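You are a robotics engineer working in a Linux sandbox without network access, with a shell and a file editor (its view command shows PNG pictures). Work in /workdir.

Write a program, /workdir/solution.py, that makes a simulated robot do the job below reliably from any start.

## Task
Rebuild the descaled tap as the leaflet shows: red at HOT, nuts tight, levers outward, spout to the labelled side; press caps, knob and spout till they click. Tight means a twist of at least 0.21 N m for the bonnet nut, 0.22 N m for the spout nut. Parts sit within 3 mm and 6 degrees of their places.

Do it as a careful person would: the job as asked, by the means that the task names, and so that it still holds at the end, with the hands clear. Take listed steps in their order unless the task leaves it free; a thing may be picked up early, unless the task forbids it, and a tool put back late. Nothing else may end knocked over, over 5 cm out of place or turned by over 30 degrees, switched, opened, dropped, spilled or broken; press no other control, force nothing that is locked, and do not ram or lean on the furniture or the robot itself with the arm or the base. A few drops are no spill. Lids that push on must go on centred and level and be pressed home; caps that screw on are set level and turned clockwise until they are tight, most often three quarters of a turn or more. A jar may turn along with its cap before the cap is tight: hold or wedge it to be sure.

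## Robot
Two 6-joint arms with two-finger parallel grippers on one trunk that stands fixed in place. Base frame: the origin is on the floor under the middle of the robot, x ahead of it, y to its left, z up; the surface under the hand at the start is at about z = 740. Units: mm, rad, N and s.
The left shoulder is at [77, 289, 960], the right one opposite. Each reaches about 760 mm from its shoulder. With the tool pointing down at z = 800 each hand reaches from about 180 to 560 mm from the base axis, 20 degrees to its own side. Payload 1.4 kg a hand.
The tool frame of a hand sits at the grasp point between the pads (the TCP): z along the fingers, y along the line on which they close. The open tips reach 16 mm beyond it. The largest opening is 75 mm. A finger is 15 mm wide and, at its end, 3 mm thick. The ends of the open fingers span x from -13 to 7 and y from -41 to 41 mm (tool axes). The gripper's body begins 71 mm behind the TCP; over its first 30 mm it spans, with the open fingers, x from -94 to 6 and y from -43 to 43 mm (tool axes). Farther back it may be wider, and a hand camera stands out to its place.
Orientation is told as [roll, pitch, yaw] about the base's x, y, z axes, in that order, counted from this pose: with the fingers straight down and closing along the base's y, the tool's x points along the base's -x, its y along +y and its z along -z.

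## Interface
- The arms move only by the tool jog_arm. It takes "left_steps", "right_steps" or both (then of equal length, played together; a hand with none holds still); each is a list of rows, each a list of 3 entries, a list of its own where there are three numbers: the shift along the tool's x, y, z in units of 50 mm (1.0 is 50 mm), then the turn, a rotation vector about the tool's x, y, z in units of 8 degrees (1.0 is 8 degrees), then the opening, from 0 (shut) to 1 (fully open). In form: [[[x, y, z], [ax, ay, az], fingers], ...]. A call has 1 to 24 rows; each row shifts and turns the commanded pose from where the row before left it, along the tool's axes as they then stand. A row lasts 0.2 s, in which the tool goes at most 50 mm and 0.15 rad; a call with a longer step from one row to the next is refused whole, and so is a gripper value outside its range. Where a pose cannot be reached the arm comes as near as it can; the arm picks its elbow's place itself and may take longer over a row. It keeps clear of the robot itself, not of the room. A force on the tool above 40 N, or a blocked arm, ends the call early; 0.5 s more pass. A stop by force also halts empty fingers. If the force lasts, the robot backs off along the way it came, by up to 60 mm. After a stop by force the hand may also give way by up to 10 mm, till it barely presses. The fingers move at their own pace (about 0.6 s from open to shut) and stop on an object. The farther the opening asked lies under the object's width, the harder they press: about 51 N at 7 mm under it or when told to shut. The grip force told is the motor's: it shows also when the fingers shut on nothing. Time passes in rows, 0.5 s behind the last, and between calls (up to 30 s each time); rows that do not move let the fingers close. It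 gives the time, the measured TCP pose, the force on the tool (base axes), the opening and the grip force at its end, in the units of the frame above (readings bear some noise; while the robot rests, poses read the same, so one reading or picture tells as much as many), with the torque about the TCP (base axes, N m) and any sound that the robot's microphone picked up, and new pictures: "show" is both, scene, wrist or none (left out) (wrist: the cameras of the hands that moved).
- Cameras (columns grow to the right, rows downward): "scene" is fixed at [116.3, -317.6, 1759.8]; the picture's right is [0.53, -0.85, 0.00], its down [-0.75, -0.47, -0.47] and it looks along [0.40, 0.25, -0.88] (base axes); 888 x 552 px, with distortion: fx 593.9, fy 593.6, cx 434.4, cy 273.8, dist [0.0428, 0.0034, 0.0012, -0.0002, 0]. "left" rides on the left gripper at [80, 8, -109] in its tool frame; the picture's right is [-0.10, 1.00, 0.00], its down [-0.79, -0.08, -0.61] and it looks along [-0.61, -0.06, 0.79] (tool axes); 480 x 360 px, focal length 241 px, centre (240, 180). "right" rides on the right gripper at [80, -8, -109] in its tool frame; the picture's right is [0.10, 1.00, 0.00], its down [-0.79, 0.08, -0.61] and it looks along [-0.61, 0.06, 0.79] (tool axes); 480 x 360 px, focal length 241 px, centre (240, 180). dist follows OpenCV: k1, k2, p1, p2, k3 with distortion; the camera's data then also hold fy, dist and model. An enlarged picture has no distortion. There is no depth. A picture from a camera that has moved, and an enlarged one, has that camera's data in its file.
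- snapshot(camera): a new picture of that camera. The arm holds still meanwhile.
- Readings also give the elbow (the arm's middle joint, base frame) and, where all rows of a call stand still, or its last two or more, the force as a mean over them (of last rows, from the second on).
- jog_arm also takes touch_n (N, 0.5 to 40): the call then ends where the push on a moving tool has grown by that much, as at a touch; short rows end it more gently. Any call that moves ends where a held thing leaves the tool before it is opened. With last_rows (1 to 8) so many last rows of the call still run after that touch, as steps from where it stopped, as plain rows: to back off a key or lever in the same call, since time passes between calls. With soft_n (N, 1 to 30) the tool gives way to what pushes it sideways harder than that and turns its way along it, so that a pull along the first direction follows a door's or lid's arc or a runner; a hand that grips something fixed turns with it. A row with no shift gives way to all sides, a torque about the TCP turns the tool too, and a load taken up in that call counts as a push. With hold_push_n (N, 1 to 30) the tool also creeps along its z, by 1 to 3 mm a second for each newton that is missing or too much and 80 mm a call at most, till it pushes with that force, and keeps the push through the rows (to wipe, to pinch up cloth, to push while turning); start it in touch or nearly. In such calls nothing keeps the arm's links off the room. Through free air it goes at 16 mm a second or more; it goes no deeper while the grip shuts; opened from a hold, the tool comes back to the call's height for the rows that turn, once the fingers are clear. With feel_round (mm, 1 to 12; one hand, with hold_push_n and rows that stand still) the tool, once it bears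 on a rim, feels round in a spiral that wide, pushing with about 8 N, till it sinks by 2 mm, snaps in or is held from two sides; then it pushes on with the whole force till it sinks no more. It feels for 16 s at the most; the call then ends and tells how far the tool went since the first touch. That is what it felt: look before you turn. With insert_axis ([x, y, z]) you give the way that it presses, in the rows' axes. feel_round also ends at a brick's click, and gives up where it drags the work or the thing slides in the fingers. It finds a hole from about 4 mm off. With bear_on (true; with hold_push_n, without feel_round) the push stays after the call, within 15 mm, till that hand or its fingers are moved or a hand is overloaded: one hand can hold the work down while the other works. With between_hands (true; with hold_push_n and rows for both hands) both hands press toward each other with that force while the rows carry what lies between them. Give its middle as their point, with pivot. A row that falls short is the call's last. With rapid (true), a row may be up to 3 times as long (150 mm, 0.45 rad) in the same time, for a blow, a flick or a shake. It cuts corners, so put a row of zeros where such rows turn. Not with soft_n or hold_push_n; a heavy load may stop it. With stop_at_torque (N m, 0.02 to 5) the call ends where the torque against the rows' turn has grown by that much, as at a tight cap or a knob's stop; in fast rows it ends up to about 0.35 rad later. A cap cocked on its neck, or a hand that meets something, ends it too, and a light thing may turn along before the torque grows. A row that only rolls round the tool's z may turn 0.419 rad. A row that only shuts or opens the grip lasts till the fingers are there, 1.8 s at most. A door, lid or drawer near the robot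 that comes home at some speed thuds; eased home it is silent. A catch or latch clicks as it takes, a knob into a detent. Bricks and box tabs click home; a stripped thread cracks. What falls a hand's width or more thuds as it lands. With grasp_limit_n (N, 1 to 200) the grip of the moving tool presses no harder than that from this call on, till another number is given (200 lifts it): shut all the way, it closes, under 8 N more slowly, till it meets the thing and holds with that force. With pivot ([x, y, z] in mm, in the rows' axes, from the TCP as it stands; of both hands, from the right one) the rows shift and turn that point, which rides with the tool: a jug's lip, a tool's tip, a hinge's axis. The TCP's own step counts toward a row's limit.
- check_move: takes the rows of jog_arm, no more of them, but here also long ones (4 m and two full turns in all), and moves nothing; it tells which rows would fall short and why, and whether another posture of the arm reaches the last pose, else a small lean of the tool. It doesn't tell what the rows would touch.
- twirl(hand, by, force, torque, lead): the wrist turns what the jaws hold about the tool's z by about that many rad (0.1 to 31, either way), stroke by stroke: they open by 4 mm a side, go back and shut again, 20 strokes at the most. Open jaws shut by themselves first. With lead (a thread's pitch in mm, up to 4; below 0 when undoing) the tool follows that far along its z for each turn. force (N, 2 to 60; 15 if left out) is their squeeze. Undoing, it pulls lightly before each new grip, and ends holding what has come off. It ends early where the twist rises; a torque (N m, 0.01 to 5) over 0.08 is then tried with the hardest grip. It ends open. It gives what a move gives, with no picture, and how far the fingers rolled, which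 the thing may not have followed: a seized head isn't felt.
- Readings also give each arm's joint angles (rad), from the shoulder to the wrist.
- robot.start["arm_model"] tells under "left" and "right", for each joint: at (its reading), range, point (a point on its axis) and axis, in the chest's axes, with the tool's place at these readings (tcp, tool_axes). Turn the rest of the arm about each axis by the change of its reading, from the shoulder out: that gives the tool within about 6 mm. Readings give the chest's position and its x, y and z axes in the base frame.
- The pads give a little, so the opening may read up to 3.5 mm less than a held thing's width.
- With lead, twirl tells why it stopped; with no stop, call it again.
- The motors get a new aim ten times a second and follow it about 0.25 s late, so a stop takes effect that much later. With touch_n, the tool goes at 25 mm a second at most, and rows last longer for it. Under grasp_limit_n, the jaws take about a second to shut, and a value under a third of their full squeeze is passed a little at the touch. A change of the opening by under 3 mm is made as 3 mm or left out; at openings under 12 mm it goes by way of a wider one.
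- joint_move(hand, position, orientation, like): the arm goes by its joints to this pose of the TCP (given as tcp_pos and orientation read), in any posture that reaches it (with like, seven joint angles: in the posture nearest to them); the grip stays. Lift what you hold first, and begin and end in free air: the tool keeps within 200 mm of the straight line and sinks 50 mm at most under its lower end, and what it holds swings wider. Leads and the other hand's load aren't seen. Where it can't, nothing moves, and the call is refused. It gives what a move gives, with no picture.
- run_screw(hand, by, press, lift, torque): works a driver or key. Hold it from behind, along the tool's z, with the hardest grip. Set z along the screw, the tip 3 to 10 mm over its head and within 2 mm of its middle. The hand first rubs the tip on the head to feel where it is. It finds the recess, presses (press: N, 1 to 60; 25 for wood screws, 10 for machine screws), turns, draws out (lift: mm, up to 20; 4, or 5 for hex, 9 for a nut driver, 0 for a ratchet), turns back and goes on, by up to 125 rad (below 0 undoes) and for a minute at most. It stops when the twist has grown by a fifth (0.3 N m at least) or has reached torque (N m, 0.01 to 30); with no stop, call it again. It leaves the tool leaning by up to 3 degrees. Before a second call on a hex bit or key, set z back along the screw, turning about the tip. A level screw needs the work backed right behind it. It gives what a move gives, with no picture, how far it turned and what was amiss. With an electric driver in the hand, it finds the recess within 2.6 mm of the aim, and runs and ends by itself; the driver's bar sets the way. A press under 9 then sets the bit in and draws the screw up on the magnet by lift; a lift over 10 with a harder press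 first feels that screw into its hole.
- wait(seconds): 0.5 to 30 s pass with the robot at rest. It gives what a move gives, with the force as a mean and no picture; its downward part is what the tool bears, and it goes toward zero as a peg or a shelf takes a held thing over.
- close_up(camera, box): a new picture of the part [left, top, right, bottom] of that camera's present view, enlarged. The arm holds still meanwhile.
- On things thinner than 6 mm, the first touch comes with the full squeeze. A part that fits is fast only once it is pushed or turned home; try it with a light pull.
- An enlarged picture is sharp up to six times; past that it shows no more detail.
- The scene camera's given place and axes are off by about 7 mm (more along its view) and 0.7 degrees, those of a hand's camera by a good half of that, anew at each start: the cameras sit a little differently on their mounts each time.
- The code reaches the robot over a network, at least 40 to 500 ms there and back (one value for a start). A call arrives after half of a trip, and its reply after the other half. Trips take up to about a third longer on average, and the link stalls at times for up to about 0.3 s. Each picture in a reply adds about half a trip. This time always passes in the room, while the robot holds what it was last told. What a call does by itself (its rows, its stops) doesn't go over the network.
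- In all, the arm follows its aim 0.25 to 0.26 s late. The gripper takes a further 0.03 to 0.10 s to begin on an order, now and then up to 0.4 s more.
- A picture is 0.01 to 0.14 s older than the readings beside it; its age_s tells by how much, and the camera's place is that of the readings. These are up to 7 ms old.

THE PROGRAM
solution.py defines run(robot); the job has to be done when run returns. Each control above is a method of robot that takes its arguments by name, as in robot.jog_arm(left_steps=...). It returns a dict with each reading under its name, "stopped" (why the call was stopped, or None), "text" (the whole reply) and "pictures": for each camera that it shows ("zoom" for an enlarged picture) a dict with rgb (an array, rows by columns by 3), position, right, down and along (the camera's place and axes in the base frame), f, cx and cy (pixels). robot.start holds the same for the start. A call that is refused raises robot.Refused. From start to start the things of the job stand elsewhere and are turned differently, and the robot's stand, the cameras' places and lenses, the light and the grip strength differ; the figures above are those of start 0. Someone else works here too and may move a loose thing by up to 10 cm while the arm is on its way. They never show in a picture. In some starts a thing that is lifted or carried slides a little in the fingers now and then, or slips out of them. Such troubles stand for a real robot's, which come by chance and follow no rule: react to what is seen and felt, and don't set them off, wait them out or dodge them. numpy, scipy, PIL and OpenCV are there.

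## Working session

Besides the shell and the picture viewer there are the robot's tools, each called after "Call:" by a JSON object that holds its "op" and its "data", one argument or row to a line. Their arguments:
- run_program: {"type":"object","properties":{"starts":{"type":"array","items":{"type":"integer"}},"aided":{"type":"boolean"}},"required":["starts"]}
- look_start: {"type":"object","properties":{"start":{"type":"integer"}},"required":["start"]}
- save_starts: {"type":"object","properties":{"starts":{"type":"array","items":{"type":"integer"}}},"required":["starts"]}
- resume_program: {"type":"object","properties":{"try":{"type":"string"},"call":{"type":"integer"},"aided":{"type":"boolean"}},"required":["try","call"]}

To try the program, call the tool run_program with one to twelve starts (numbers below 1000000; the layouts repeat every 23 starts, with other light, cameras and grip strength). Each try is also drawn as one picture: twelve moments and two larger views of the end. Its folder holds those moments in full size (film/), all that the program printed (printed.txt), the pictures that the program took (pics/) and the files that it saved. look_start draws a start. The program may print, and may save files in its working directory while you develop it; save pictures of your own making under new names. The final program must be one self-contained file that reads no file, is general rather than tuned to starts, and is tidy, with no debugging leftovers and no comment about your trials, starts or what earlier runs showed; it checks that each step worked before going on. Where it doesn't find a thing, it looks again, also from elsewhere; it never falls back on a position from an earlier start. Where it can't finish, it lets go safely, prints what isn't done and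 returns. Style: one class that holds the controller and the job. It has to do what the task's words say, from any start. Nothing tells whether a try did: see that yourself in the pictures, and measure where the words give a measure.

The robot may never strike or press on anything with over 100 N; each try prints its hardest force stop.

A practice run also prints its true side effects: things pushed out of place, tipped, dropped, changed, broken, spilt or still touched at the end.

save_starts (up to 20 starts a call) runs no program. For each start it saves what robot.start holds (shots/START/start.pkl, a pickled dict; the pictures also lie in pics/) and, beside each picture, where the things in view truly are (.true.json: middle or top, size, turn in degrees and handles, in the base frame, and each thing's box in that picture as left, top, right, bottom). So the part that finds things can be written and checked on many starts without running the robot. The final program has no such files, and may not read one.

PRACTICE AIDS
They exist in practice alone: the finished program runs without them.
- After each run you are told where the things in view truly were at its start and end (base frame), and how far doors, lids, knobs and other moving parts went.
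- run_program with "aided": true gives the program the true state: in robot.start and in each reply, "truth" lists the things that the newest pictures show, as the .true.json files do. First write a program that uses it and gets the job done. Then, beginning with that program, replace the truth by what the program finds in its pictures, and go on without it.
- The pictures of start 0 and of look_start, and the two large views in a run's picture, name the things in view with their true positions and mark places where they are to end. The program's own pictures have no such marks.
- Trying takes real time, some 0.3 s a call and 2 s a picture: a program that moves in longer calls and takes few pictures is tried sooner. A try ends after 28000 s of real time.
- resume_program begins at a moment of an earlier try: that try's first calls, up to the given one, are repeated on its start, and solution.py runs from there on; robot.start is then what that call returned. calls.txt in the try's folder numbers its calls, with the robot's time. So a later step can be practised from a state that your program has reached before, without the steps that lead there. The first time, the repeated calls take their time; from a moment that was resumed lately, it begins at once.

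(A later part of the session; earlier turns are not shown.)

```bash
cd /workdir && cat src/m_motion.py src/n_see.py
```

```text
    # ------------------------------------------------------------------------------------------------------ kinematics

    def make_arm(self, name):
        start = self.robot.start
        model = start['arm_model'][name]
        chest = frame(start['chest position'], np.array(start['chest axes']).T)
        tool = Rotation.from_matrix(np.array(model['tool_axes']).T).as_matrix()
        arm = Record(name=name, side=1 if name == 'left' else -1, at=np.array(model['at'])[JOINTS],
                     limits=np.array(model['range'])[JOINTS], points=apply(chest, np.array(model['point'])[JOINTS]),
                     axes=unit(np.array(model['axis'])[JOINTS] @ chest[:3, :3].T), home=chest @ frame(model['tcp'], tool),
                     base=np.eye(4), zero=np.zeros(6), lag=LAG.copy(), kick=np.zeros((2, 6)),
                     opening=75.0, sightings=[], fit=np.zeros(18), held=None, in_step=False, post=None,
                     fingers_seen=False)
        arm.q, arm.aim = arm.at.copy(), arm.at.copy()
        self.read(arm, start)
        arm.mount = inverse(arm.reading) @ self.camera_pose(start['pictures'][name])
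        arm.given_mount = arm.mount.copy()
        return arm

    @staticmethod
    def forward(arm, q):
        """The tool's pose and Jacobian at the joint angles q."""
        rotation, shift, points, axes = np.eye(3), np.zeros(3), [], []
        for point, axis, angle in zip(arm.points, arm.axes, q - arm.at):
            points.append(rotation @ point + shift)
            axes.append(rotation @ axis)
            rotation = rotation @ turn(axis * angle)
            shift = points[-1] - rotation @ point
        pose, axes = frame(shift, rotation) @ arm.home, np.array(axes)
        return pose, np.vstack([np.cross(axes, pose[:3, 3] - points).T, axes.T])

    def solve(self, arm, pose, q=None):
        """The joint readings at which the tool truly stands at pose, or None if that is out of reach."""
        goal, weight = inverse(arm.base) @ pose, np.array([1, 1, 1, 200, 200, 200])
        if q is None:
            q = np.array([bearing(goal[:3, 3] - arm.points[0]), 0.8, 1.2, 0.9, 1.57, 0.0])
        q = q + arm.zero
        low, high = arm.limits[:, 0] + 0.06, arm.limits[:, 1] - 0.06
        low[2] = STRAIGHTEST_ELBOW
        for _ in range(25):
            now, jacobian = self.forward(arm, q)
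            error = difference(now, goal) * weight
            if norm(error) < 0.02:
                return q - arm.zero
            step = np.linalg.lstsq(jacobian * weight[:, None], error, rcond=None)[0]
            q = np.clip(q + step / max(1, 2.5 * np.abs(step).max()), low, high)
        return None

    def tool(self, arm, q=None):
        """Where the tool truly is, now or at the joint readings q."""
        return arm.base @ self.forward(arm, arm.zero + (arm.q if q is None else q))[0]

    def jacobian(self, arm, point, q=None):
        """How a point that rides with the tool moves, and how the tool turns, with each joint."""
        pose, jacobian = self.forward(arm, arm.zero + (arm.q if q is None else q))
        jacobian = np.kron(np.eye(2), arm.base[:3, :3]) @ jacobian
        jacobian[:3] += np.cross(jacobian[3:].T, point - (arm.base @ pose)[:3, 3]).T
        return jacobian

    # ---------------------------------------------------------------------------------------------------------- motion

    def read(self, arm, reply):
        rotation = Rotation.from_euler('xyz', reply[arm.name + '_orientation']).as_matrix() @ FINGERS_DOWN
        arm.reading = frame(reply[arm.name + '_tcp_pos'], rotation)
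        arm.width, arm.grip = reply[arm.name + '_width'], reply[arm.name + '_grasp_force']
        arm.force, arm.torque = (np.array(reply[arm.name + key]) for key in ('_contact_force', '_wrist_torque'))
        q = np.array(reply[arm.name + '_joint angles'])[JOINTS]
        pose, jacobian = self.forward(arm, q)
        weight = np.array([3, 3, 3, 1000, 1000, 1000])
        arm.q = q + np.linalg.lstsq(np.vstack([jacobian * weight[:, None], 1400 * np.eye(6)]),
                                    np.r_[difference(pose, arm.reading) * weight, np.zeros(6)], rcond=None)[0]

    def call(self, control, **arguments):
        try:
            reply = getattr(self.robot, control)(**arguments)
        except self.robot.Refused as refusal:
            raise Setback(f'the robot refused: {refusal}') from refusal
        if 'left_tcp_pos' in reply:
            for arm in self.arms:
                self.read(arm, reply)
        self.clicked |= bool(re.search('heard:.*(snap|click)', reply.get('text', '')))
        return reply

    def synchronise(self, arm):
        """Gives the arm an absolute command, so that the aim of its motors is known again.  Where the robot will not
        take one, the aim is taken to be where the arm is."""
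        pose = self.forward(arm, arm.q)[0]
        orientation = Rotation.from_matrix(pose[:3, :3] @ FINGERS_DOWN).as_euler('xyz')
        arm.aim = arm.q.copy()
        with suppress(Setback):
            self.call('joint_move', hand=arm.name, position=pose[:3, 3].tolist(), orientation=orientation.tolist())
            arm.in_step = True

    def send(self, arm, aims, **options):
        """Plays joint aims as rows.  Returns why the robot stopped, or None."""
        if not arm.in_step:
            self.synchronise(arm)
        rows, row_aims, aim, pose = [], [], arm.aim, self.forward(arm, arm.aim)[0]
        for goal in aims:
            step = difference(pose, self.forward(arm, goal)[0])
            pieces = int(max(norm(step[:3]) / 48, norm(step[3:]) / 0.14)) + 1
            for piece in range(1, pieces + 1):
                row_aims.append(aim + (goal - aim) * piece / pieces)
                after = self.forward(arm, row_aims[-1])[0]
                step = difference(np.eye(4), inverse(pose) @ after)
                rows.append([(step[:3] / 50).tolist(), (step[3:] / (8 * DEG)).tolist(), min(arm.opening / 75, 1.0)])
                pose = after
            aim = goal
        calls = -(-len(rows) // 24)
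        for batch in np.array_split(np.arange(len(rows)), calls):
            reply = self.call('jog_arm', **{arm.name + '_steps': [rows[i] for i in batch]}, **options)
            arm.aim = row_aims[batch[-1]]
            if reply['stopped'] or 'out of reach' in reply['text']:
                arm.aim, arm.in_step = arm.q.copy(), False
                return reply['stopped'] or 'it fell short'
        return None

    @staticmethod
    def led(arm, q, travel=0.0):
        """The aim that brings the joints to q against their load, and their friction when they move the way of travel."""
        middle, half = arm.lag.mean(0) + (arm.held.sag if arm.held else 0), (arm.lag[0] - arm.lag[1]) / 2
        return q + middle + half * np.clip(travel / 0.001, -1, 1)

    def follow(self, arm, path, **options):
        """Moves along a path of joint readings, slowing down toward its end so as not to overshoot.  Learns from the end
        how far each joint trails its aim."""
        lengths = np.abs(np.diff([arm.q, *path], axis=0)).max(1)
        pieces = (lengths / (0.018 + 0.45 * (lengths.sum() - lengths.cumsum()))).astype(int) + 1
        path = np.vstack([np.linspace(a, b, count + 1)[1:] for a, b, count in zip([arm.q, *path], path, pieces)])
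        travel = np.diff(np.vstack([arm.q, path]), axis=0)
        aims = [self.led(arm, q, way) for q, way in zip(path, travel)]
        before = arm.q
        stopped = self.send(arm, aims + aims[-1:], **options)
        OUT.setdefault('ends', []).append((self.robot.n, arm.name, arm.held and arm.held.name, arm.q, path[-1], travel[-1], arm.aim, difference(self.tool(arm, path[-1]), self.tool(arm))))  # DEV
        if not stopped:
            for j in np.flatnonzero((np.abs(travel[-1]) > 0.001) & ((arm.q - before) * np.sign(travel[-1]) > 0.03)):
                way = int(travel[-1, j] < 0)
                arm.lag[way, j] += 0.5 * np.clip((arm.aim - self.led(arm, arm.q, travel[-1]))[j], -0.015, 0.015)
        return stopped

    def line(self, arm, start, end, stride, q):
        """Joint readings along a straight line between two poses of the tool."""
        step = difference(start, end)
        count = int(max(norm(step[:3]), 250 * norm(step[3:])) / stride) + 1
        path = []
        for i in range(1, count + 1):
            found = self.solve(arm, motion(step * i / count, start[:3, 3]) @ start, path[-1] if path else q)
            if found is not None:
                path.append(found)
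            elif i == count:
                raise Setback('a pose is out of reach')
        return path

    def lines(self, arm, poses, stride):
        path = [arm.q]
        for start, end in zip([self.tool(arm), *poses], poses):
            path += self.line(arm, start, end, stride, path[-1])
        return path[1:]

    def move(self, arm, pose, stride=20, **options):
        return self.follow(arm, self.lines(arm, [pose], stride), **options)

    def loaded(self, arm, q, force, point):
        """The aim at which the tool, held up at q, pushes straight down at a point with that force."""
        bend = self.jacobian(arm, point, q)[:3].T @ (-force * UP) / STIFFNESS
        return self.led(arm, q, bend) + bend

    def ease(self, arm):
        """Takes the load off an arm, a little at a time, without moving it."""
        aim = self.led(arm, arm.q)
        self.send(arm, np.linspace(arm.aim, aim, int(np.abs(aim - arm.aim).max() / 0.04) + 2)[1:])

    def set_fingers(self, arm, opening, **options):
        arm.opening = opening
        self.send(arm, [arm.aim] * 4, **options)

    def pulse(self, arm, step):
        """Moves the joints by a few mrad each with one short kick, as they would stick and jump under a steady aim."""
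        step = step / max(1.0, (np.abs(step) / LONGEST_PULSE).max())
        sign, size, way = np.sign(step), np.abs(step), ((step < 0).astype(int), np.arange(6))
        before, rest = arm.q, self.led(arm, arm.q)
        kick = sign * (KICK + arm.kick[way] + size / PULSE_YIELD)
        self.expect(self.send(arm, [rest, rest, rest + kick, rest + step, rest + step]))
        gone = sign * (arm.q - before)
        OUT.setdefault('pulses', []).append((arm.name, before, step, kick, arm.q - before))  # DEV
        change = np.where(gone < 0.0005, np.maximum(size, 0.0012), 0.5 * (size - gone)) / PULSE_YIELD
        arm.kick[way] = np.clip(arm.kick[way] + np.abs(sign) * np.clip(change, -0.008, 0.005), -0.6 * KICK, 0.6 * KICK)
        crept = (arm.q - before) * (sign == 0)
        arm.lag -= np.clip(crept, -0.004, 0.004) * (np.abs(crept) > 0.003)

    def settle(self, arm, pose, point, tolerance, tries, slack=3 * DEG):
        """Brings a point of the tool to within tolerance of where it is with the tool at pose."""
        scale = np.r_[tolerance, 3 * DEG, 3 * DEG, slack]
        for _ in range(tries):
            now = self.tool(arm) @ frame(point)
            error = difference(now, pose @ frame(point)) / scale
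            step = self.best_step(self.jacobian(arm, now[:3, 3]) / scale[:, None], error)
            if np.abs(error).max() < 1 or not step.any():
                return
            self.pulse(arm, step)

    @staticmethod
    def best_step(jacobian, error):
        """The joint step that is likely to leave the least error, given that every joint that moves also scatters.
        The elbow is left out: it jumps too far."""
        best, least = np.zeros(6), np.inf
        reach = np.linalg.norm(jacobian, axis=0)
        for choice in range(1, 64):
            used = np.array([choice >> j & 1 for j in range(6)], bool)
            step = np.zeros(6)
            step[used] = np.linalg.lstsq(np.vstack([jacobian[:, used], np.diag(0.2 * reach[used])]),
                                         np.r_[error, np.zeros(used.sum())], rcond=None)[0]
            cost = norm(error - jacobian @ step) ** 2 + norm(reach * np.hypot(0.25 * step, SCATTER * used)) ** 2
            if cost < least and not used[ELBOW] and np.abs(step[used]).min() > 0.0006:
                best, least = step, cost
        return best

    def dip(self, arm, depth):
        """Lowers the tool with the shoulder alone, so that the other joints keep still, and gently, so that it stops on
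        whatever it meets.  Returns how far it sank."""
        before, rest = self.tool(arm), self.led(arm, arm.q)
        goal = arm.q[SHOULDER] + depth / -self.jacobian(arm, before[:3, 3])[2, SHOULDER]
        lead, aim = 0.9 * LAG[0, SHOULDER], rest.copy()
        while lead < 1.7 * LAG[0, SHOULDER] and goal - arm.q[SHOULDER] > 0.002:
            start, aim = aim, rest.copy()
            aim[SHOULDER] = goal + lead + (arm.held.sag[SHOULDER] if arm.held else 0)
            self.expect(self.send(arm, [*np.linspace(start, aim, int(norm(aim - start) / 0.008) + 2)[1:], aim]))
            print('      dip lead %.0f left %.1f' % (lead * 1000, (goal - arm.q[SHOULDER]) * 1000), arm.force)  # DEV
            lead += np.clip(goal - arm.q[SHOULDER], 0.004, 0.012)
        return before[2, 3] - self.tool(arm)[2, 3]


    def bear_down(self, arm, point, done, limit, listening=False):
        """Pushes down at a point, harder and harder, till done() holds or the robot stops.  The shoulder alone moves;
        the other joints only take up their share of the load.  A click between two calls would go unheard, so while it is
        listening for one, each push rises and falls within a call."""
        rest, bend = self.led(arm, arm.q), -self.jacobian(arm, point)[2] / STIFFNESS
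        for force in PUSHES[PUSHES <= limit]:
            rest[SHOULDER] = arm.q[SHOULDER] + LAG[0, SHOULDER]
            aim = rest + force * bend
            aims = [*np.linspace(arm.aim, aim, 5)[1:], aim]
            if listening:
                aims += [aim] * 5 + list(np.linspace(aim, rest + 0.5 * force * bend, 4)[1:])
            stopped = self.send(arm, aims)
            print('    bear', force, arm.force)  # DEV
            if stopped or done():
                return
    # ---------------------------------------------------------------------------------------------------------- seeing

    @staticmethod
    def make_view(picture, pose):
        rgb = picture['rgb']
        if 'dist' in picture:
            given, plain = (np.array([[picture['f'], 0, picture['cx'] - 0.5], [0, fy, picture['cy'] - 0.5], [0, 0, 1]])
                            for fy in (picture.get('fy', picture['f']), picture['f']))
            rgb = cv2.undistort(rgb, given, np.array(picture['dist'], float), None, plain)
        image = cv2.GaussianBlur(rgb.astype('f'), (0, 0), 0.8)
        image = (130 * ((image + 8) / (np.median(image) + 8)) ** 0.7).astype('f')
        noise = float(np.percentile(np.linalg.norm(cv2.Sobel(image, cv2.CV_32F, 1, 0) / 8, axis=2), 45))
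        return Record(rgb=rgb, image=image, noise=noise, pose=pose, f=picture['f'], maps={}, grain=1.0,
                      centre=np.array([picture['cx'], picture['cy']]) - 0.5)

    def camera(self, arm):
        return self.scene_camera if arm is None else self.tool(arm) @ arm.mount

    def look(self, arm=None, at=None, span=0.0):
        """A picture from a hand's camera, or the scene's: all of it, or span mm round a point."""
        name = arm.name if arm else 'scene'
        if at is None:
            return self.make_view(self.call('snapshot', camera=name)['pictures'][name], self.camera(arm))
        lens = self.robot.start['pictures'][name]
        size = np.array(lens['rgb'].shape[1::-1])
        whole = Record(pose=self.camera(arm), f=lens['f'], centre=np.array([lens['cx'], lens['cy']]))
        half = size * np.clip(span * pixels_per_mm(whole, at) / size[1], 1 / 6, 1) / 2
        middle = np.clip(project(whole, at), half, size - half)
        box = np.round(np.r_[middle - half, middle + half]).astype(int).tolist()
        view = self.make_view(self.call('close_up', camera=name, box=box)['pictures']['zoom'], whole.pose)
        view.grain = np.sqrt(view.f / lens['f'])
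        return view

    def grippers(self):
        return [Record(pose=self.tool(arm), solids=fingers(arm.width)) for arm in self.arms]

    def landmarks(self):
        """The tap with all that is fast on it so far, and the things that may hide it."""
        fast = [part for part in self.parts if part.state == 'fitted' and part.name not in ('rod', 'knob', 'spout')]
        others = [body for body in self.bodies()[1:] + [arm.held for arm in self.arms if arm.held]
                  if not any(body is part for part in fast)]
        return [self.tap] + fast, others + self.grippers()

    def locate_camera(self, view, rough):
        """Corrects a view's pose by the tap in its picture.  Returns the information gained, or None."""
        pivot, before, (fixed, others) = apply(view.pose, [0, 0, 150]), view.pose, self.landmarks()
        edges = outline(view, fixed, others)
        if len(edges) < 60:
            return None
        spread, starts, best = np.array([3, 3, 3, 0.015, 0.015, 0.015]) * (6 if rough else 2), [], (0.5, before, None)
        steps = both_ways(1, 12 * DEG if rough else 3 * DEG, 0.6 * DEG).ravel()
        turns = np.stack(np.meshgrid(steps, steps, steps[len(steps) // 4:-len(steps) // 4:3]), -1).reshape(-1, 3)
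        motions = np.tile(np.eye(4), (len(turns), 1, 1))
        motions[:, :3, :3] = Rotation.from_rotvec(turns @ before[:3, :3].T).as_matrix()
        for depth in (0, -15, 15, -30, 30) if rough else (0,):
            motions[:, :3, 3] = before[:3, 3] - motions[:, :3, :3] @ (before[:3, 3] + depth * before[:3, 2])
            starts.append(motions[rate(view, edges[::3], motions, 2.5).argmax()].copy())
        for moved in starts:
            view.pose = before
            view.pose = inverse(align([(view, edges)], pivot, spread, (8, 6, 4), moved)[0]) @ before
            moved, information, share = align([(view, outline(view, fixed, others))], pivot, spread, (3, 2, 1.5))
            if share > best[0]:
                best = share, inverse(moved) @ view.pose, information
        view.pose = best[1]
        print('    tap seen %.2f' % best[0], difference(before @ frame([0, 0, 150]), view.pose @ frame([0, 0, 150]))[:3])  # DEV
        return best[2]

    @staticmethod
    def locate_fingers(arm, views):
        """Corrects the mount of a hand's camera by where its fingertips show.  Returns whether they did."""
        sights = [(Record(**{**vars(view), 'pose': arm.given_mount}), fingertips(arm.width)) for view in views]
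        motions = shifts(*(both_ways(axis, 10, 1.0) for axis in np.eye(3)))
        moved = motions[sum(rate(view, edges, motions, 1.5) for view, edges in sights).argmax()]
        moved, _, share = align(sights, np.array([0, 0, 10.0]), [4, 4, 4, 0.003, 0.003, 0.003], (3, 2, 1.5), moved)
        if share > 0.55:
            arm.given_mount = inverse(moved) @ arm.given_mount
            arm.mount = arm.given_mount.copy()
        return share > 0.55

    def calibrate(self, arm, view, information):
        """Adds a sighting of the tap, and refits the arm's base, joint zeros and camera to all of them."""
        root = np.linalg.cholesky(np.linalg.inv(np.linalg.inv(information) + np.diag(np.square(MODEL_ERROR)))).T
        arm.sightings = arm.sightings[:8] + arm.sightings[8:][-15:] + [(arm.q, view.pose, root)]
        ahead = frame([0, 0, 150])

        def adopt(x):
            arm.zero, arm.base = x[:6], motion(x[6:12], arm.points[0])
            arm.mount = motion(x[12:], np.zeros(3)) @ arm.given_mount

        def misfit(scaled):
            adopt(scaled * CALIBRATION_SPREAD)
            return np.concatenate([scaled] + [root @ difference(self.tool(arm, q) @ arm.mount @ ahead, seen @ ahead)
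                                              for q, seen, root in arm.sightings])

        arm.fit = least_squares(misfit, arm.fit, loss='soft_l1', f_scale=2.0, max_nfev=8).x
        adopt(arm.fit * CALIBRATION_SPREAD)
```

```bash
cd /workdir && cat src/p_plan.py src/p_survey.py
```

```text
    # -------------------------------------------------------------------------------------------------------- planning

    def bodies(self, without=None):
        """All that stands on the table."""
        fixtures = [body for body in (self.tap, self.rack) if body]
        return fixtures + [part for part in self.parts if part is not without and part.state not in ('lost', 'held')]

    def obstacles(self, without=None):
        return np.vstack([np.zeros(3)] + [skin(body) for body in self.bodies(without)])

    def gap(self, pose, obstacles, narrow, wide):
        """How near the hand at a pose comes to the obstacles or, with its camera or its body, to the table."""
        near = obstacles[np.abs(obstacles[:, :2] - pose[:2, 3]).max(1) < 230]
        return min(gripper_gap(apply(inverse(pose), near), narrow, wide),
                   apply(pose, CAMERA_BODY)[2] - CAMERA_RADIUS - TABLE, apply(pose, HEEL)[:, 2].min() - TABLE)

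    def raised(self, arm, pose, height):
        """The pose at a greater height; drawn toward the shoulder or leaning more, if the reach calls for that."""
        pose = shifted(pose, max(height - pose[2, 3], 0) * UP)
        inward = unit((arm.points[0] - pose[:3, 3]) * [1, 1, 0])
        for amount in range(30):
            for pull, lean in (8, 0), (0, 2 * DEG), (8, 2 * DEG):
                eased = motion(amount * np.r_[pull * inward, lean * np.cross(UP, inward)], pose[:3, 3]) @ pose
                if self.solve(arm, eased) is not None:
                    return eased
        raise Setback('a pose is out of reach')

    def clearance(self, arm):
        """A test of whether the hand, with what it holds, keeps well away from everything at a pose."""
        obstacles = self.obstacles()
        tree = cKDTree(obstacles)
        load = skin(Record(pose=arm.held.grip, solids=arm.held.solids))[::3] if arm.held else FINGERTIP[None]

        def clear(pose):
            points = apply(pose, load)
            return min(points[:, 2].min() - TABLE, tree.query(points, distance_upper_bound=50)[0].min()) > TRAVEL_GAP \
                and self.gap(pose, obstacles, 0, max(arm.width, arm.opening)) > TRAVEL_GAP

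        return clear

    def travel(self, arm, goal):
        """Goes up, across and down to a pose, just high enough to clear everything."""
        start, clear, arm.post = self.tool(arm), self.clearance(arm), None
        for height in np.arange(min(start[2, 3], goal[2, 3]), max(start[2, 3], goal[2, 3]) + 330, 20):
            first, last = self.raised(arm, start, height), self.raised(arm, goal, max(height, goal[2, 3] + 30 * bool(arm.held)))
            rise = self.line(arm, start, first, 18, arm.q)
            over = self.solve(arm, last)
            across = np.linspace(rise[-1], over, int(np.abs(over - rise[-1]).max() / 0.06) + 2)
            if all(clear(self.tool(arm, q)) for q in across):
                break
        self.expect(self.follow(arm, [*rise, *across, *self.line(arm, last, goal, 18, over)]))

    def roads(self, arm, goal):
        """Level ways for the tool to a pose, as lists of poses that keep the held part just off the table.  Those that
        pass over the least come first.  They stay between the table's front and the far one of their ends."""
        end, obstacles = self.solve(arm, self.raised(arm, goal, 0)), self.obstacles()[::3]
        poses = [self.tool(arm, q) for q in np.linspace(arm.q, end, int(np.abs(end - arm.q).max() / 0.025) + 2)]
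        load = skin(Record(pose=arm.held.grip, solids=arm.held.solids))
        poses = [shifted(pose, (TABLE + TRAVEL_GAP + 5 - apply(pose, load)[:, 2].min()) * UP) for pose in poses]
        track = np.array([apply(pose, FINGERTIP) for pose in poses])
        bulge = np.outer(np.sin(np.linspace(0, np.pi, len(track))), np.cross(UP, track[-1] - track[0]))
        roads = []
        for aside in np.linspace(-0.7, 0.7, 29)[:, None, None] * bulge:
            x, y, _ = (track + aside).T
            tops = np.where(np.hypot(x[:, None] - obstacles[:, 0], y[:, None] - obstacles[:, 1]) < 48, obstacles[:, 2], 0).max(1)
            if not aside.any() or min(track[:, 0].min(), self.tap.pose[0, 3] - 160) <= x.min() and x.max() <= track[:, 0].max():
                exposure = (np.maximum(tops[1:] - TABLE, 0) + TRAVEL_GAP) @ np.hypot(np.diff(x), np.diff(y))
                roads.append((-exposure, [shifted(pose, by) for pose, by in zip(poses, aside)]))
        return [road for _, road in best_first(roads)]

    def carry(self, arm, goal):
        """Takes the held part to a pose of the tool slowly and low, round things rather than over them, so that it has not
        far to fall.  Where there is no such way, it goes over the top."""
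        clear, arm.post = self.clearance(arm), None
        for road in self.roads(arm, goal)[:4]:
            heights = np.array([next((z for z in range(0, 300, 6) if clear(shifted(pose, z * UP))), 300) for pose in road])
            heights = heights + [pose[2, 3] for pose in road]
            heights[[0, -1]] = np.maximum(heights[[0, -1]], [self.tool(arm)[2, 3], goal[2, 3] + 15])
            stations = np.arange(len(road))
            heights = (heights - 14 * np.abs(stations[:, None] - stations)).max(1)
            road = [shifted(pose, (height - pose[2, 3]) * UP) for pose, height in zip(road, heights)]
            try:
                path = self.lines(arm, [*road, goal], 22)
            except Setback:
                continue
            if all(clear(pose) for pose in road):
                OUT.setdefault('roads', []).append((self.robot.n, arm.held.name, np.array([apply(self.tool(arm, q), arm.held.grip[:3, 3]) for q in path])))  # DEV
                return self.expect(self.follow(arm, path))
        print('    no low road')  # DEV
        self.travel(arm, goal)

    @staticmethod
    def expect(stopped):
        if stopped:
            raise Setback(f'the arm stopped: {stopped}')

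    def park(self, arm):
        """Takes an arm out of the scene camera's view."""
        if arm.post != 'parked':
            self.travel(arm, frame([230, arm.side * 500, TABLE + 250], leaning(0, arm.side * 0.8)))
            arm.post = 'parked'

    def stand_by(self, arm):
        """Takes an arm to where it leaves room for the other one and watches the tap from the side."""
        if arm.post != 'watching':
            self.set_fingers(arm, 75)
            self.travel(arm, shifted(frame(self.tap.pose[:3, 3], leaning(30 * DEG, -arm.side * 55 * DEG)),
                                     [-165, arm.side * 235, 215]))
            arm.post = 'watching'

    def make_room(self, arm, point):
        """Gets the other arm out of the way of one that is to work at a point."""
        other = self.other(arm)
        if (point[1] - self.tap.pose[1, 3]) * other.side > 0:
            self.park(other)
        elif other.post != 'parked':
            self.stand_by(other)

    @staticmethod
    def grip_pose(part, pose, tilt, yaw):
        """The tool's pose when it holds a part that stands at pose."""
        short = 6 * max(0.0, 1 - tilt / (45 * DEG)) * np.array([np.cos(yaw), np.sin(yaw), 0])
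        return frame(apply(pose, part.kind.hold) - short, leaning(tilt, yaw)) @ frame(-FINGERTIP)

    def grips(self, part, pose, seated=False, strains=None):
        """The ways to hold a part at a pose, by the name of the grip: for each the cost, the arm and the tool's pose.
        A part can be carried from one pose to another with a grip of the same name."""
        point, obstacles = apply(pose, part.kind.hold), self.obstacles(part)
        aside = np.linalg.norm(obstacles[:, :2] - point[:2], axis=1)
        obstacles = obstacles[(aside > 27) | ((aside > 14) & (obstacles[:, 2] > point[2]))]
        screwed = seated and 'nut' in part.name
        bow = skin(Record(pose=pose, solids=part.solids[2:])) if part.name == 'spout' else np.zeros((1, 3))
        lifts = (0, 25, part.kind.gates[0] - part.kind.seat + 25 if seated else 50)
        found, strains = {}, {} if strains is None else strains
        for arm in [self.right] if screwed else self.arms:
            heading = bearing(point - arm.points[0])
            if norm((point - arm.points[0])[:2]) > 720:
                continue
            if part.kind.period and not screwed:
                yaws = bearing(pose[:3, 0]) + part.kind.headings
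            else:
                yaws = heading + np.arange(-75, 76, 15) * DEG
            for tilt in part.kind.tilts:
                for index, yaw in enumerate(yaws):
                    swing = wrap(yaw - heading - screwed * STROKE / 2)
                    grip, place = self.grip_pose(part, pose, tilt, yaw), (arm.name, tilt, round(swing, 3))
                    if place not in strains:
                        poses = [shifted(grip, lift * UP) for lift in lifts] + [spin(-STROKE, point) @ grip] * screwed
                        strains[place] = np.inf if abs(swing) > 2 else self.strain(arm, poses, obstacles, part.kind, bow)
                        if strains[place] < np.inf and not seated and part.name not in RACKED:
                            strains[place] += self.blindness(arm, grip, obstacles)
                    cost = strains[place] + swing ** 2 + (tilt / (30 * DEG) - 0.5) ** 2
                    name = arm.name, round(tilt / DEG), index if part.kind.keyed else 0
                    if cost < found.get(name, (np.inf,))[0]:
                        found[name] = cost, arm, grip
        return found

    @staticmethod
    def jaws(part, pose, grip):
        """What the fingers find of a part at a pose: its width, their opening for it, and the point between them."""
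        length = part.solids[0].high[2]
        if abs(grip[:3, 1] @ pose[:3, 2]) > 0.7:
            return Record(width=length, opening=length + SPARE, hold=length / 2 * UP)
        return part.kind

    def turning_grips(self, part, pose):
        """The ways to hold a fallen part, at a pose, so that it can be carried or given a quarter turn.  Near the table
        the hand leans by 12 degrees less than a full quarter turn calls for; the part then drops into place.  Held by its
        ends, it can only be carried."""
        body, tipped, obstacles = Record(pose=pose, solids=part.solids), tipping(pose), self.obstacles(part)
        floor, heading = skin(body)[:, 2].min() + min(1.5, part.kind.width / 10), bearing(pose[:3, 2])
        if tipped % 180:
            ways = [(heading, tipped, 0), (heading + np.pi, -tipped, 0)]
            ways += [(heading + side * np.pi / 2, 0, side) for side in (1, -1) if part.name not in SOFT]
        else:
            ways = [(bearing(pose[:3, 0]) + yaw * DEG, tipped, 0) for yaw in range(30, 390, 60 if part.kind.period else 20)]
        found = {}
        for arm, (yaw, pitch, ends), tilt in product(self.arms, ways, (-34, -10, 8, 26, 56)):
            rotation = leaning(min(tilt, 44) * DEG, yaw)
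            jaws = self.jaws(part, pose, rotation)
            point = apply(pose, jaws.hold if ends else jaws.hold + 7 * UP)
            swing = wrap(yaw - bearing(point - arm.points[0]))
            if abs(swing) > 2 or norm((point - arm.points[0])[:2]) > 720:
                continue
            grip = frame(point, rotation) @ frame(-PAD)
            rise = floor - apply(grip, TIP_CORNERS)[:, 2].min()
            grip = shifted(grip, (rise if ends else max(rise, 0)) * UP)
            cost = self.strain(arm, [grip, shifted(grip, 40 * UP)], obstacles, jaws) + swing ** 2 / 2 + 4 * abs(ends)
            name = arm.name, (tilt + pitch) % 360, ends
            if cost < found.get(name, (np.inf,))[0]:
                found[name] = cost + self.blindness(arm, grip, obstacles), arm, grip
        return found

    @staticmethod
    def blindness(arm, grip, obstacles):
        """What it costs that obstacles hide the fingertips' goal from the hand's camera on the way down to a grip."""
        offsets = obstacles - apply(grip, FINGERTIP)
        offsets = offsets[(np.abs(offsets).max(1) < 150) & (offsets[:, 2] > 0)]
        rays = unit((grip @ arm.mount)[:3, 3] - apply(grip, FINGERTIP) + np.outer([0, 40], UP))
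        return 5 * sum((np.linalg.norm(np.cross(offsets, ray), axis=1) < 6).any() for ray in rays)

    def strain(self, arm, poses, obstacles, kind, carried=np.zeros((1, 3))):
        """How awkward it is for an arm to work at these poses.  Carried obstacles count at the first one only."""
        q, elbow, room = None, np.inf, np.inf
        for pose in poses:
            q = self.solve(arm, pose, q)
            if q is None:
                return np.inf
            elbow, room = min(elbow, q[2]), min(room, (np.minimum(q - arm.limits[:, 0], arm.limits[:, 1] - q)).min())
        gap = min(self.gap(poses[0], carried, kind.width, kind.opening),
                  *(self.gap(pose, obstacles, kind.width, kind.opening) for pose in poses))
        if gap < 1 or elbow < STRAIGHTEST_ELBOW + 0.08 or room < 0.15:
            return np.inf
        return (max(0.0, 12 - gap) / 4) ** 2 + (max(0.0, 0.95 - elbow) / 0.25) ** 2 + (max(0.0, 0.4 - room) / 0.2) ** 2

    @staticmethod
    def best_carry(taking, onward):
        """The cheapest of the grips at a pose with which there is a way onward: its cost and its name."""
        return min(((taking[name][0] + onward[name][0], name) for name in taking if name in onward), default=(np.inf, None))

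    def free_spots(self, part):
        """Places where a part can be put down, the roomiest first: in front of the tap and, for a fallen one, also farther
        to the sides."""
        obstacles, chosen = self.obstacles(part), []
        tree = cKDTree(obstacles[obstacles[:, 2] < TABLE + 200, :2])
        for count, right, left in [(3, -90, 181), (6, -330, 361)][:1 + bool(tipping(part.pose))]:
            spots = np.array([[x, y, 0] for x in range(-150, -99, 15) for y in range(right, left, 15)]) + self.tap.pose[:3, 3]
            for spot in spots[np.argsort(0.05 * np.abs(spots[:, 1]) - np.minimum(tree.query(spots[:, :2])[0], 75))]:
                if len(chosen) < count and all(norm(spot - other) > 40 for other in chosen):
                    chosen.append(spot)
        return chosen, tree

    def stops(self, part):
        """The poses in which a part can be left on the table on its way, each with the grips that it allows."""
        (spots, tree), fallen, stops = self.free_spots(part), tipping(part.pose), []
        for spot in spots:
            poses = [resting(spot, yaw) for yaw in np.arange(0, part.kind.period or 0.1, 15 * DEG) if part.name not in RACKED]
            if fallen:
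                poses += [resting(spot, yaw * DEG, *min(FALLEN[part.name].items())) @ frame(-part.kind.hold / 2)
                          for yaw in range(0, 360, 30)]
            strains = {}
            for pose in poses:
                if tree.query(skin(Record(pose=pose, solids=part.solids))[:, :2])[0].min() > 15:
                    stops.append((pose, {**({} if tipping(pose) else self.grips(part, pose, strains=strains)),
                                         **(self.turning_grips(part, pose) if fallen else {})}))
        return stops

    def plan(self, part):
        """How to take a part to its seat or, if one grip cannot do that, to the first stop on its way there.  Returns the
        tool's pose for taking it, and its route: the arm, the tool's pose at the end, and the stop or None.  Grips that
        have been tried count as worse."""
        taking = self.turning_grips(part, part.pose) if tipping(part.pose) else self.grips(part, part.pose)
        taking = {name: (cost + 3 * part.tried.count(name), arm, grip) for name, (cost, arm, grip) in taking.items()}
        onward = {name: (*grip, None) for name, grip in self.grips(part, part.seat, True).items()
                  if part.name in RACKED or name[1] < 56 or not tipping(part.pose)}
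        if self.best_carry(taking, onward)[0] > RELAY_COST:
            for stop, grips in self.stops(part) * 3:
                rest = self.best_carry(grips, onward)[0] + RELAY_COST
                for name, (cost, arm, grip) in grips.items():
                    if cost + rest < onward.get(name, (np.inf,))[0]:
                        onward[name] = cost + rest, arm, grip, stop
        name = self.best_carry(taking, onward)[1]
        if name is None:
            return None, None
        part.tried.append(name)
        return taking[name][2], onward[name][1:]

    # --------------------------------------------------------------------------------------------------------- finding

    def overlook(self, arm, point, back=100, swing=0.0, tilt=12 * DEG):
        """Takes a hand high over the table, to where its camera looks down on a point."""
        offset = (point - arm.points[0]) * [1, 1, 0]
        yaw = bearing(offset) + swing
        position = point - min(back, norm(offset) - 250) * np.array([np.cos(yaw), np.sin(yaw), 0])
        arm.opening = 75
        self.travel(arm, self.raised(arm, frame([*position[:2], TABLE + OVERHEAD + 60 * (tilt - 12 * DEG)], leaning(tilt, yaw)), 0))

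    def find_fixture(self, arm, name, solids, turns):
        """Looks for a large thing all over the work area, then checks it close up.  Returns it as a body, or None."""
        view, others, leads = self.look(arm), self.grippers() + self.bodies()[:1], []
        level, grid = [9, 9, 0.01, 1e-4, 1e-4, 0.05], shifts(both_ways(AHEAD, 130, 4), both_ways(LEFT, 80, 4))
        for y in range(-300, 301, 150):
            body = Record(name=name, pose=frame([520, y, TABLE]), solids=solids)
            body.pose = search([view], body, grid, turns, 2, others)[1]
            share = refine([view], body, np.zeros(3), level, others)
            whole = len(outline(view, [body], others)) / len(outline(view, [body], margin=-9999))
            if not self.tap or norm(body.pose[:2, 3] - self.tap.pose[:2, 3]) > 170:
                leads.append((share * min(1.0, whole / 0.6), body))
        for _, body in best_first(leads)[:2]:
            view = self.look(arm, body.pose[:3, 3] + 30 * UP, 280)
            refine([view], body, np.zeros(3), level, others)
            share = refine([view], Record(**vars(body)), np.zeros(3), [9, 9, 9, 0.02, 0.02, 0.02], others)
            print('    fixture', np.array([f[0] for f in leads]), body.pose[:3, 3], round(bearing(body.pose[:3, 0]) / DEG, 1), '%.2f' % share)  # DEV
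            if share > 0.58:
                return body
        return None

    def find_tap(self):
        for arm in self.arms:
            self.park(arm)
        for arm in None, self.right, self.left:
            if arm:
                self.overlook(arm, np.array([520.0, 0, TABLE]), 200)
            self.tap = self.find_fixture(arm, 'tap', tap_solids(), both_ways(UP, 25 * DEG, 3 * DEG))
            if arm:
                self.park(arm)
            if self.tap:
                return
        raise Setback('the tap cannot be found')

    def sight_tap(self, arm):
        """Calibrates an arm by one more picture of the tap.  Returns the view, or None."""
        view = self.look(arm)
        if not arm.fingers_seen:
            arm.fingers_seen = self.locate_fingers(arm, [view])
            view.pose = self.camera(arm)
        information = self.locate_camera(view, len(arm.sightings) < 2)
        if information is None:
            return None
        self.calibrate(arm, view, information)
        return view

    def calibrate_from_above(self, arm):
        """Also reads which side is HOT, from the colours of the labels."""
        self.park(self.other(arm))
        for back, swing in (190, 0), (130, 25), (230, -20), (150, -10), (210, 15):
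            if len(arm.sightings) < 3:
                self.overlook(arm, self.tap.pose[:3, 3], back, swing * DEG)
                view = self.sight_tap(arm)
                for side in (1, -1) if view else ():
                    label = segment([-58, side * 58, 11.5], [-58, side * 94, 11.5])[:, :3]
                    self.hot_side += side * warmth(view, apply(self.tap.pose, np.vstack([label, label + 10 * UP])))
        if len(arm.sightings) < 2 or not arm.fingers_seen:
            raise Setback(f'the {arm.name} hand cannot make out the tap')

    def calibrate_close_by(self, arm):
        self.stand_by(self.other(arm))
        centre, obstacles = self.tap.pose[:3, 3], self.obstacles()
        for tilt, swing, back, height in (10, 20, 90, 130), (20, -20, 70, 120), (30, 0, 50, 110), (15, 15, 130, 100):
            yaw = bearing(centre - arm.points[0]) + swing * DEG
            back = max(back, norm((centre - arm.points[0])[:2]) - 450 - 2 * tilt)
            pose = frame(centre + [-back * np.cos(yaw), -back * np.sin(yaw), height], leaning(tilt * DEG, yaw))
            if self.solve(arm, pose) is not None and self.gap(pose, obstacles, 0, 75) > TRAVEL_GAP:
                self.travel(arm, pose)
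                self.sight_tap(arm)

    def scan(self, view, name, places, grid=level_grid(22.5, 1.5), rest=(0, 0)):
        """Where a kind of part may rest in a view, near any of the places.  Returns (quality, colour, pose) for each."""
        kind, solids, others = KINDS[name], SHAPES[name], self.grippers() + self.bodies()[:2]
        racked, lying, found = name in RACKED and not rest[0], rest[0] % 180, []
        middle, span = self.extent(Record(solids=solids))
        headings = np.arange(0, 2 * np.pi, 14 / span) if lying else [0]
        poses = [resting(-bool(lying) * middle[2] * turn(yaw * UP)[:, 0], yaw, *rest) for yaw in headings]
        leads = []
        for place in places[in_picture(view, project(view, places + 38 * racked * UP), -10)]:
            bodies = [Record(pose=shifted(pose, place), solids=solids[:1]) for pose in poses]
            leads += best_first(search([view], body, grid, UNTURNED, 2, others[3:] * racked) for body in bodies)[:4 // len(places) or 1]
        for score, pose in best_first(leads)[:4]:
            if score < 0.18:
                break
            body = Record(pose=pose, solids=solids)
            if kind.period and not lying:
                body.pose = search([view], body, level_grid(3, 1.5), both_ways(UP, kind.period / 2, 6 * DEG), 2, others)[1]
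            lean = 0.02 if name == 'rod' and racked else 0.003
            share = refine([view], body, middle * bool(lying), [5, 5, 2, lean, lean, 0.1 if kind.period or lying else 1e-4], others)
            edges = outline(view, [body], others)
            if len(edges) < max(20, 0.75 * len(outline(view, [body], others[3:] * racked, -9999))):
                continue
            quality = share + rate(view, edges, np.eye(4)[None], 1)[0]
            if name == 'cartridge':
                red = warmth(view, apply(body.pose, np.outer(np.arange(24, 33), UP))) > 0.3
                found.append((quality, 'red' if red else 'blue', body.pose))
                continue
            seen = tint(view, body, others)
            for colour in ('red', 'blue') if name == 'cap' else (None,):
                found.append((quality - max(0.0, norm(seen - TINTS.get((name, colour), seen)) - 0.35), colour, body.pose))
        return found

    def is_free(self, name, pose):
        """Whether a part at a pose would leave room for what is known to stand on the table."""
        racked = name in RACKED and not tipping(pose)
        taken = np.vstack([skin(body) for body in self.bodies() if not (racked and body is self.rack)])
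        points = skin(Record(pose=pose, solids=SHAPES[name][:1]))
        return np.mean(cKDTree(taken[taken[:, 2] < TABLE + 55, :2]).query(points[:, :2])[0] < 5) < 0.4

    def adopt(self, candidates):
        """Gives the lost parts the best of the (quality, colour, pose, name) that rest on a free place."""
        for quality, colour, pose, name in best_first(candidates):
            lost = [part for part in self.parts if (part.name, part.colour, part.state) == (name, colour, 'lost')]
            if quality > (1.36 if tipping(pose) else 1.2) and lost and self.is_free(name, pose):
                lost[0].pose, lost[0].state = pose, 'loose'
                print('    found', name, colour or '', apply(pose, SHAPES[name][0].high[2] / 2 * UP).round(1), tipping(pose), round(bearing(pose[:3, 0] + pose[:3, 2]) / DEG), '%.2f' % quality)  # DEV

    def inspect(self, arm, candidates, rests):
        """Takes a closer look at the best candidates, to tell how they lie.  Returns what is found there."""
        found, places = [], []
        for quality, _, pose, name in best_first(candidates):
            middle, span = self.extent(Record(solids=SHAPES[name][:1]))
            place = np.r_[apply(pose, middle)[:2], TABLE]
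            if quality > 1.0 and len(places) < 3 and all(norm(place - other) > 15 for other in places) and self.is_free(name, pose):
                places.append(place)
                view = self.look(arm, apply(pose, middle), 2 * span if name == 'lever' else span + 40)
                OUT.setdefault('insp', []).append((self.robot.n, name, place, slim(view), self.robot.log[-1]['reply'].get('truth'), [self.tool(a) for a in self.arms]))  # DEV
                found += [(*entry, name) for rest in rests[name] for entry in self.scan(view, name, place[None], level_grid(12, 0.75), rest)]
        return found

    def lost_names(self, among):
        return sorted({part.name for part in self.parts if part.state == 'lost' and part.name in among})

    def nearer_arm(self, point):
        """The arm that is to look at a point, with the other one out of its way."""
        arm = self.left if point[1] > -40 else self.right
        self.park(self.other(arm))
        return arm

    def survey_rack(self, swing):
        for y in 200, -200:
            if not self.rack:
                point = np.array([550.0, y, TABLE])
                arm = self.nearer_arm(point)
                self.overlook(arm, point, 190, swing, 36 * DEG)
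                self.rack = self.find_fixture(arm, 'rack', rack_solids(), both_ways(UP, 90 * DEG, 4 * DEG))
        if not self.rack:
            return
        arm = self.nearer_arm(self.rack.pose[:3, 3])
        self.overlook(arm, self.rack.pose[:3, 3], 200, swing, 40 * DEG)
        views = [self.look(arm, apply(self.rack.pose, point), span)
                 for point, span in (((0, 0, 80), 330), ((0, 55, 50), 170), ((0, -55, 50), 170))]
        self.match(views, self.rack, level_grid(9, 1.5), UNTURNED, [4, 4, 1.5, 0.002, 0.002, 0.02], self.grippers())
        grid = shifts(both_ways(self.rack.pose[:3, 0], 4.5, 1.5), both_ways(self.rack.pose[:3, 1], 15, 1.5))
        self.adopt([(*entry, name) for view in views for name in self.lost_names(RACKED) if name != 'spout' for entry in
                    self.scan(view, name, apply(self.rack.pose, both_ways(LEFT, 90, 30) + RACKED[name] * UP), grid)])
        if 'spout' in self.lost_names(RACKED):
            self.survey_spout(arm, views[0])

    def survey_spout(self, arm, view):
        """The spout stands somewhere along the rack, and sags a little toward its outlet."""
        spout = self.parts[-1]
        spout.pose, others = self.rack.pose @ frame(RACKED['spout'] * UP, turn(2 * DEG * LEFT)), self.surroundings(spout)
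        grid = shifts(both_ways(self.rack.pose[:3, 0], 1.5, 1.5), both_ways(self.rack.pose[:3, 1], 95, 1))
        spout.pose = search([view], spout, grid, both_ways(UP, np.pi, 3 * DEG), 1.5, others)[1]
        views = [self.look(arm, *sight) for sight in self.sights(spout)]
        share = self.match(views[:1], spout, level_grid(14, 0.6), UNTURNED, [2, 2, 0.3, 1e-4, 1e-4, 1e-4], others)
        print('    spout', apply(inverse(self.rack.pose), spout.pose[:3, 3]), round(share, 2))  # DEV
        if share > 0.6 and self.find_bow(views, spout, others) > 0.3:
            spout.pose = frame(spout.pose[:3, 3], turn(bearing(spout.pose[:3, 0]) * UP) @ turn(2 * DEG * LEFT))
            spout.state = 'loose'

    def survey_table(self, swing, near, fallen):
        """Looks over the table tile by tile for the lost parts; outward from a place, if one is given."""
        rests = {name: [(0, 0)] * (name not in RACKED) + list(FALLEN.get(name, {}).items()) * fallen for name in KINDS}
        rests = {name: ways for name, ways in rests.items() if ways}
        tiles = [np.array([x, y, TABLE]) for row, y in enumerate(range(310, -501, -135))
                 for x in (395, 525, 655)[::(-1) ** row]]
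        if near is not None:
            tiles = [np.array([*near[:2], TABLE])] + sorted(tiles, key=lambda tile: norm(tile - near))
        candidates = []
        for tile in tiles:
            if not self.lost_names(rests):
                return
            arm = self.nearer_arm(tile)
            self.overlook(arm, tile, 100, swing)
            view, places = self.look(arm, tile, 200), level_grid(90, 45)[:, :3, 3] + tile
            OUT.setdefault('tiles', []).append((self.robot.n, tile, slim(view), self.lost_names(rests), self.robot.log[-1]['reply'].get('truth'), [self.tool(a) for a in self.arms]))  # DEV
            found = [(*entry, name) for name in self.lost_names(rests) for rest in rests[name]
                     for entry in self.scan(view, name, places, rest=rest)]
            candidates += self.inspect(arm, found, rests) if fallen else found
            if near is not None:
                self.adopt([candidate for candidate in candidates if candidate[0] > 1.45])
        self.adopt(candidates)

    def find_lost(self, near=None):
        for swing in 0, 0.4, -0.4:
            if self.lost_names(RACKED):
                self.survey_rack(swing)
            self.survey_table(swing, near, near is not None or swing < 0)
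```

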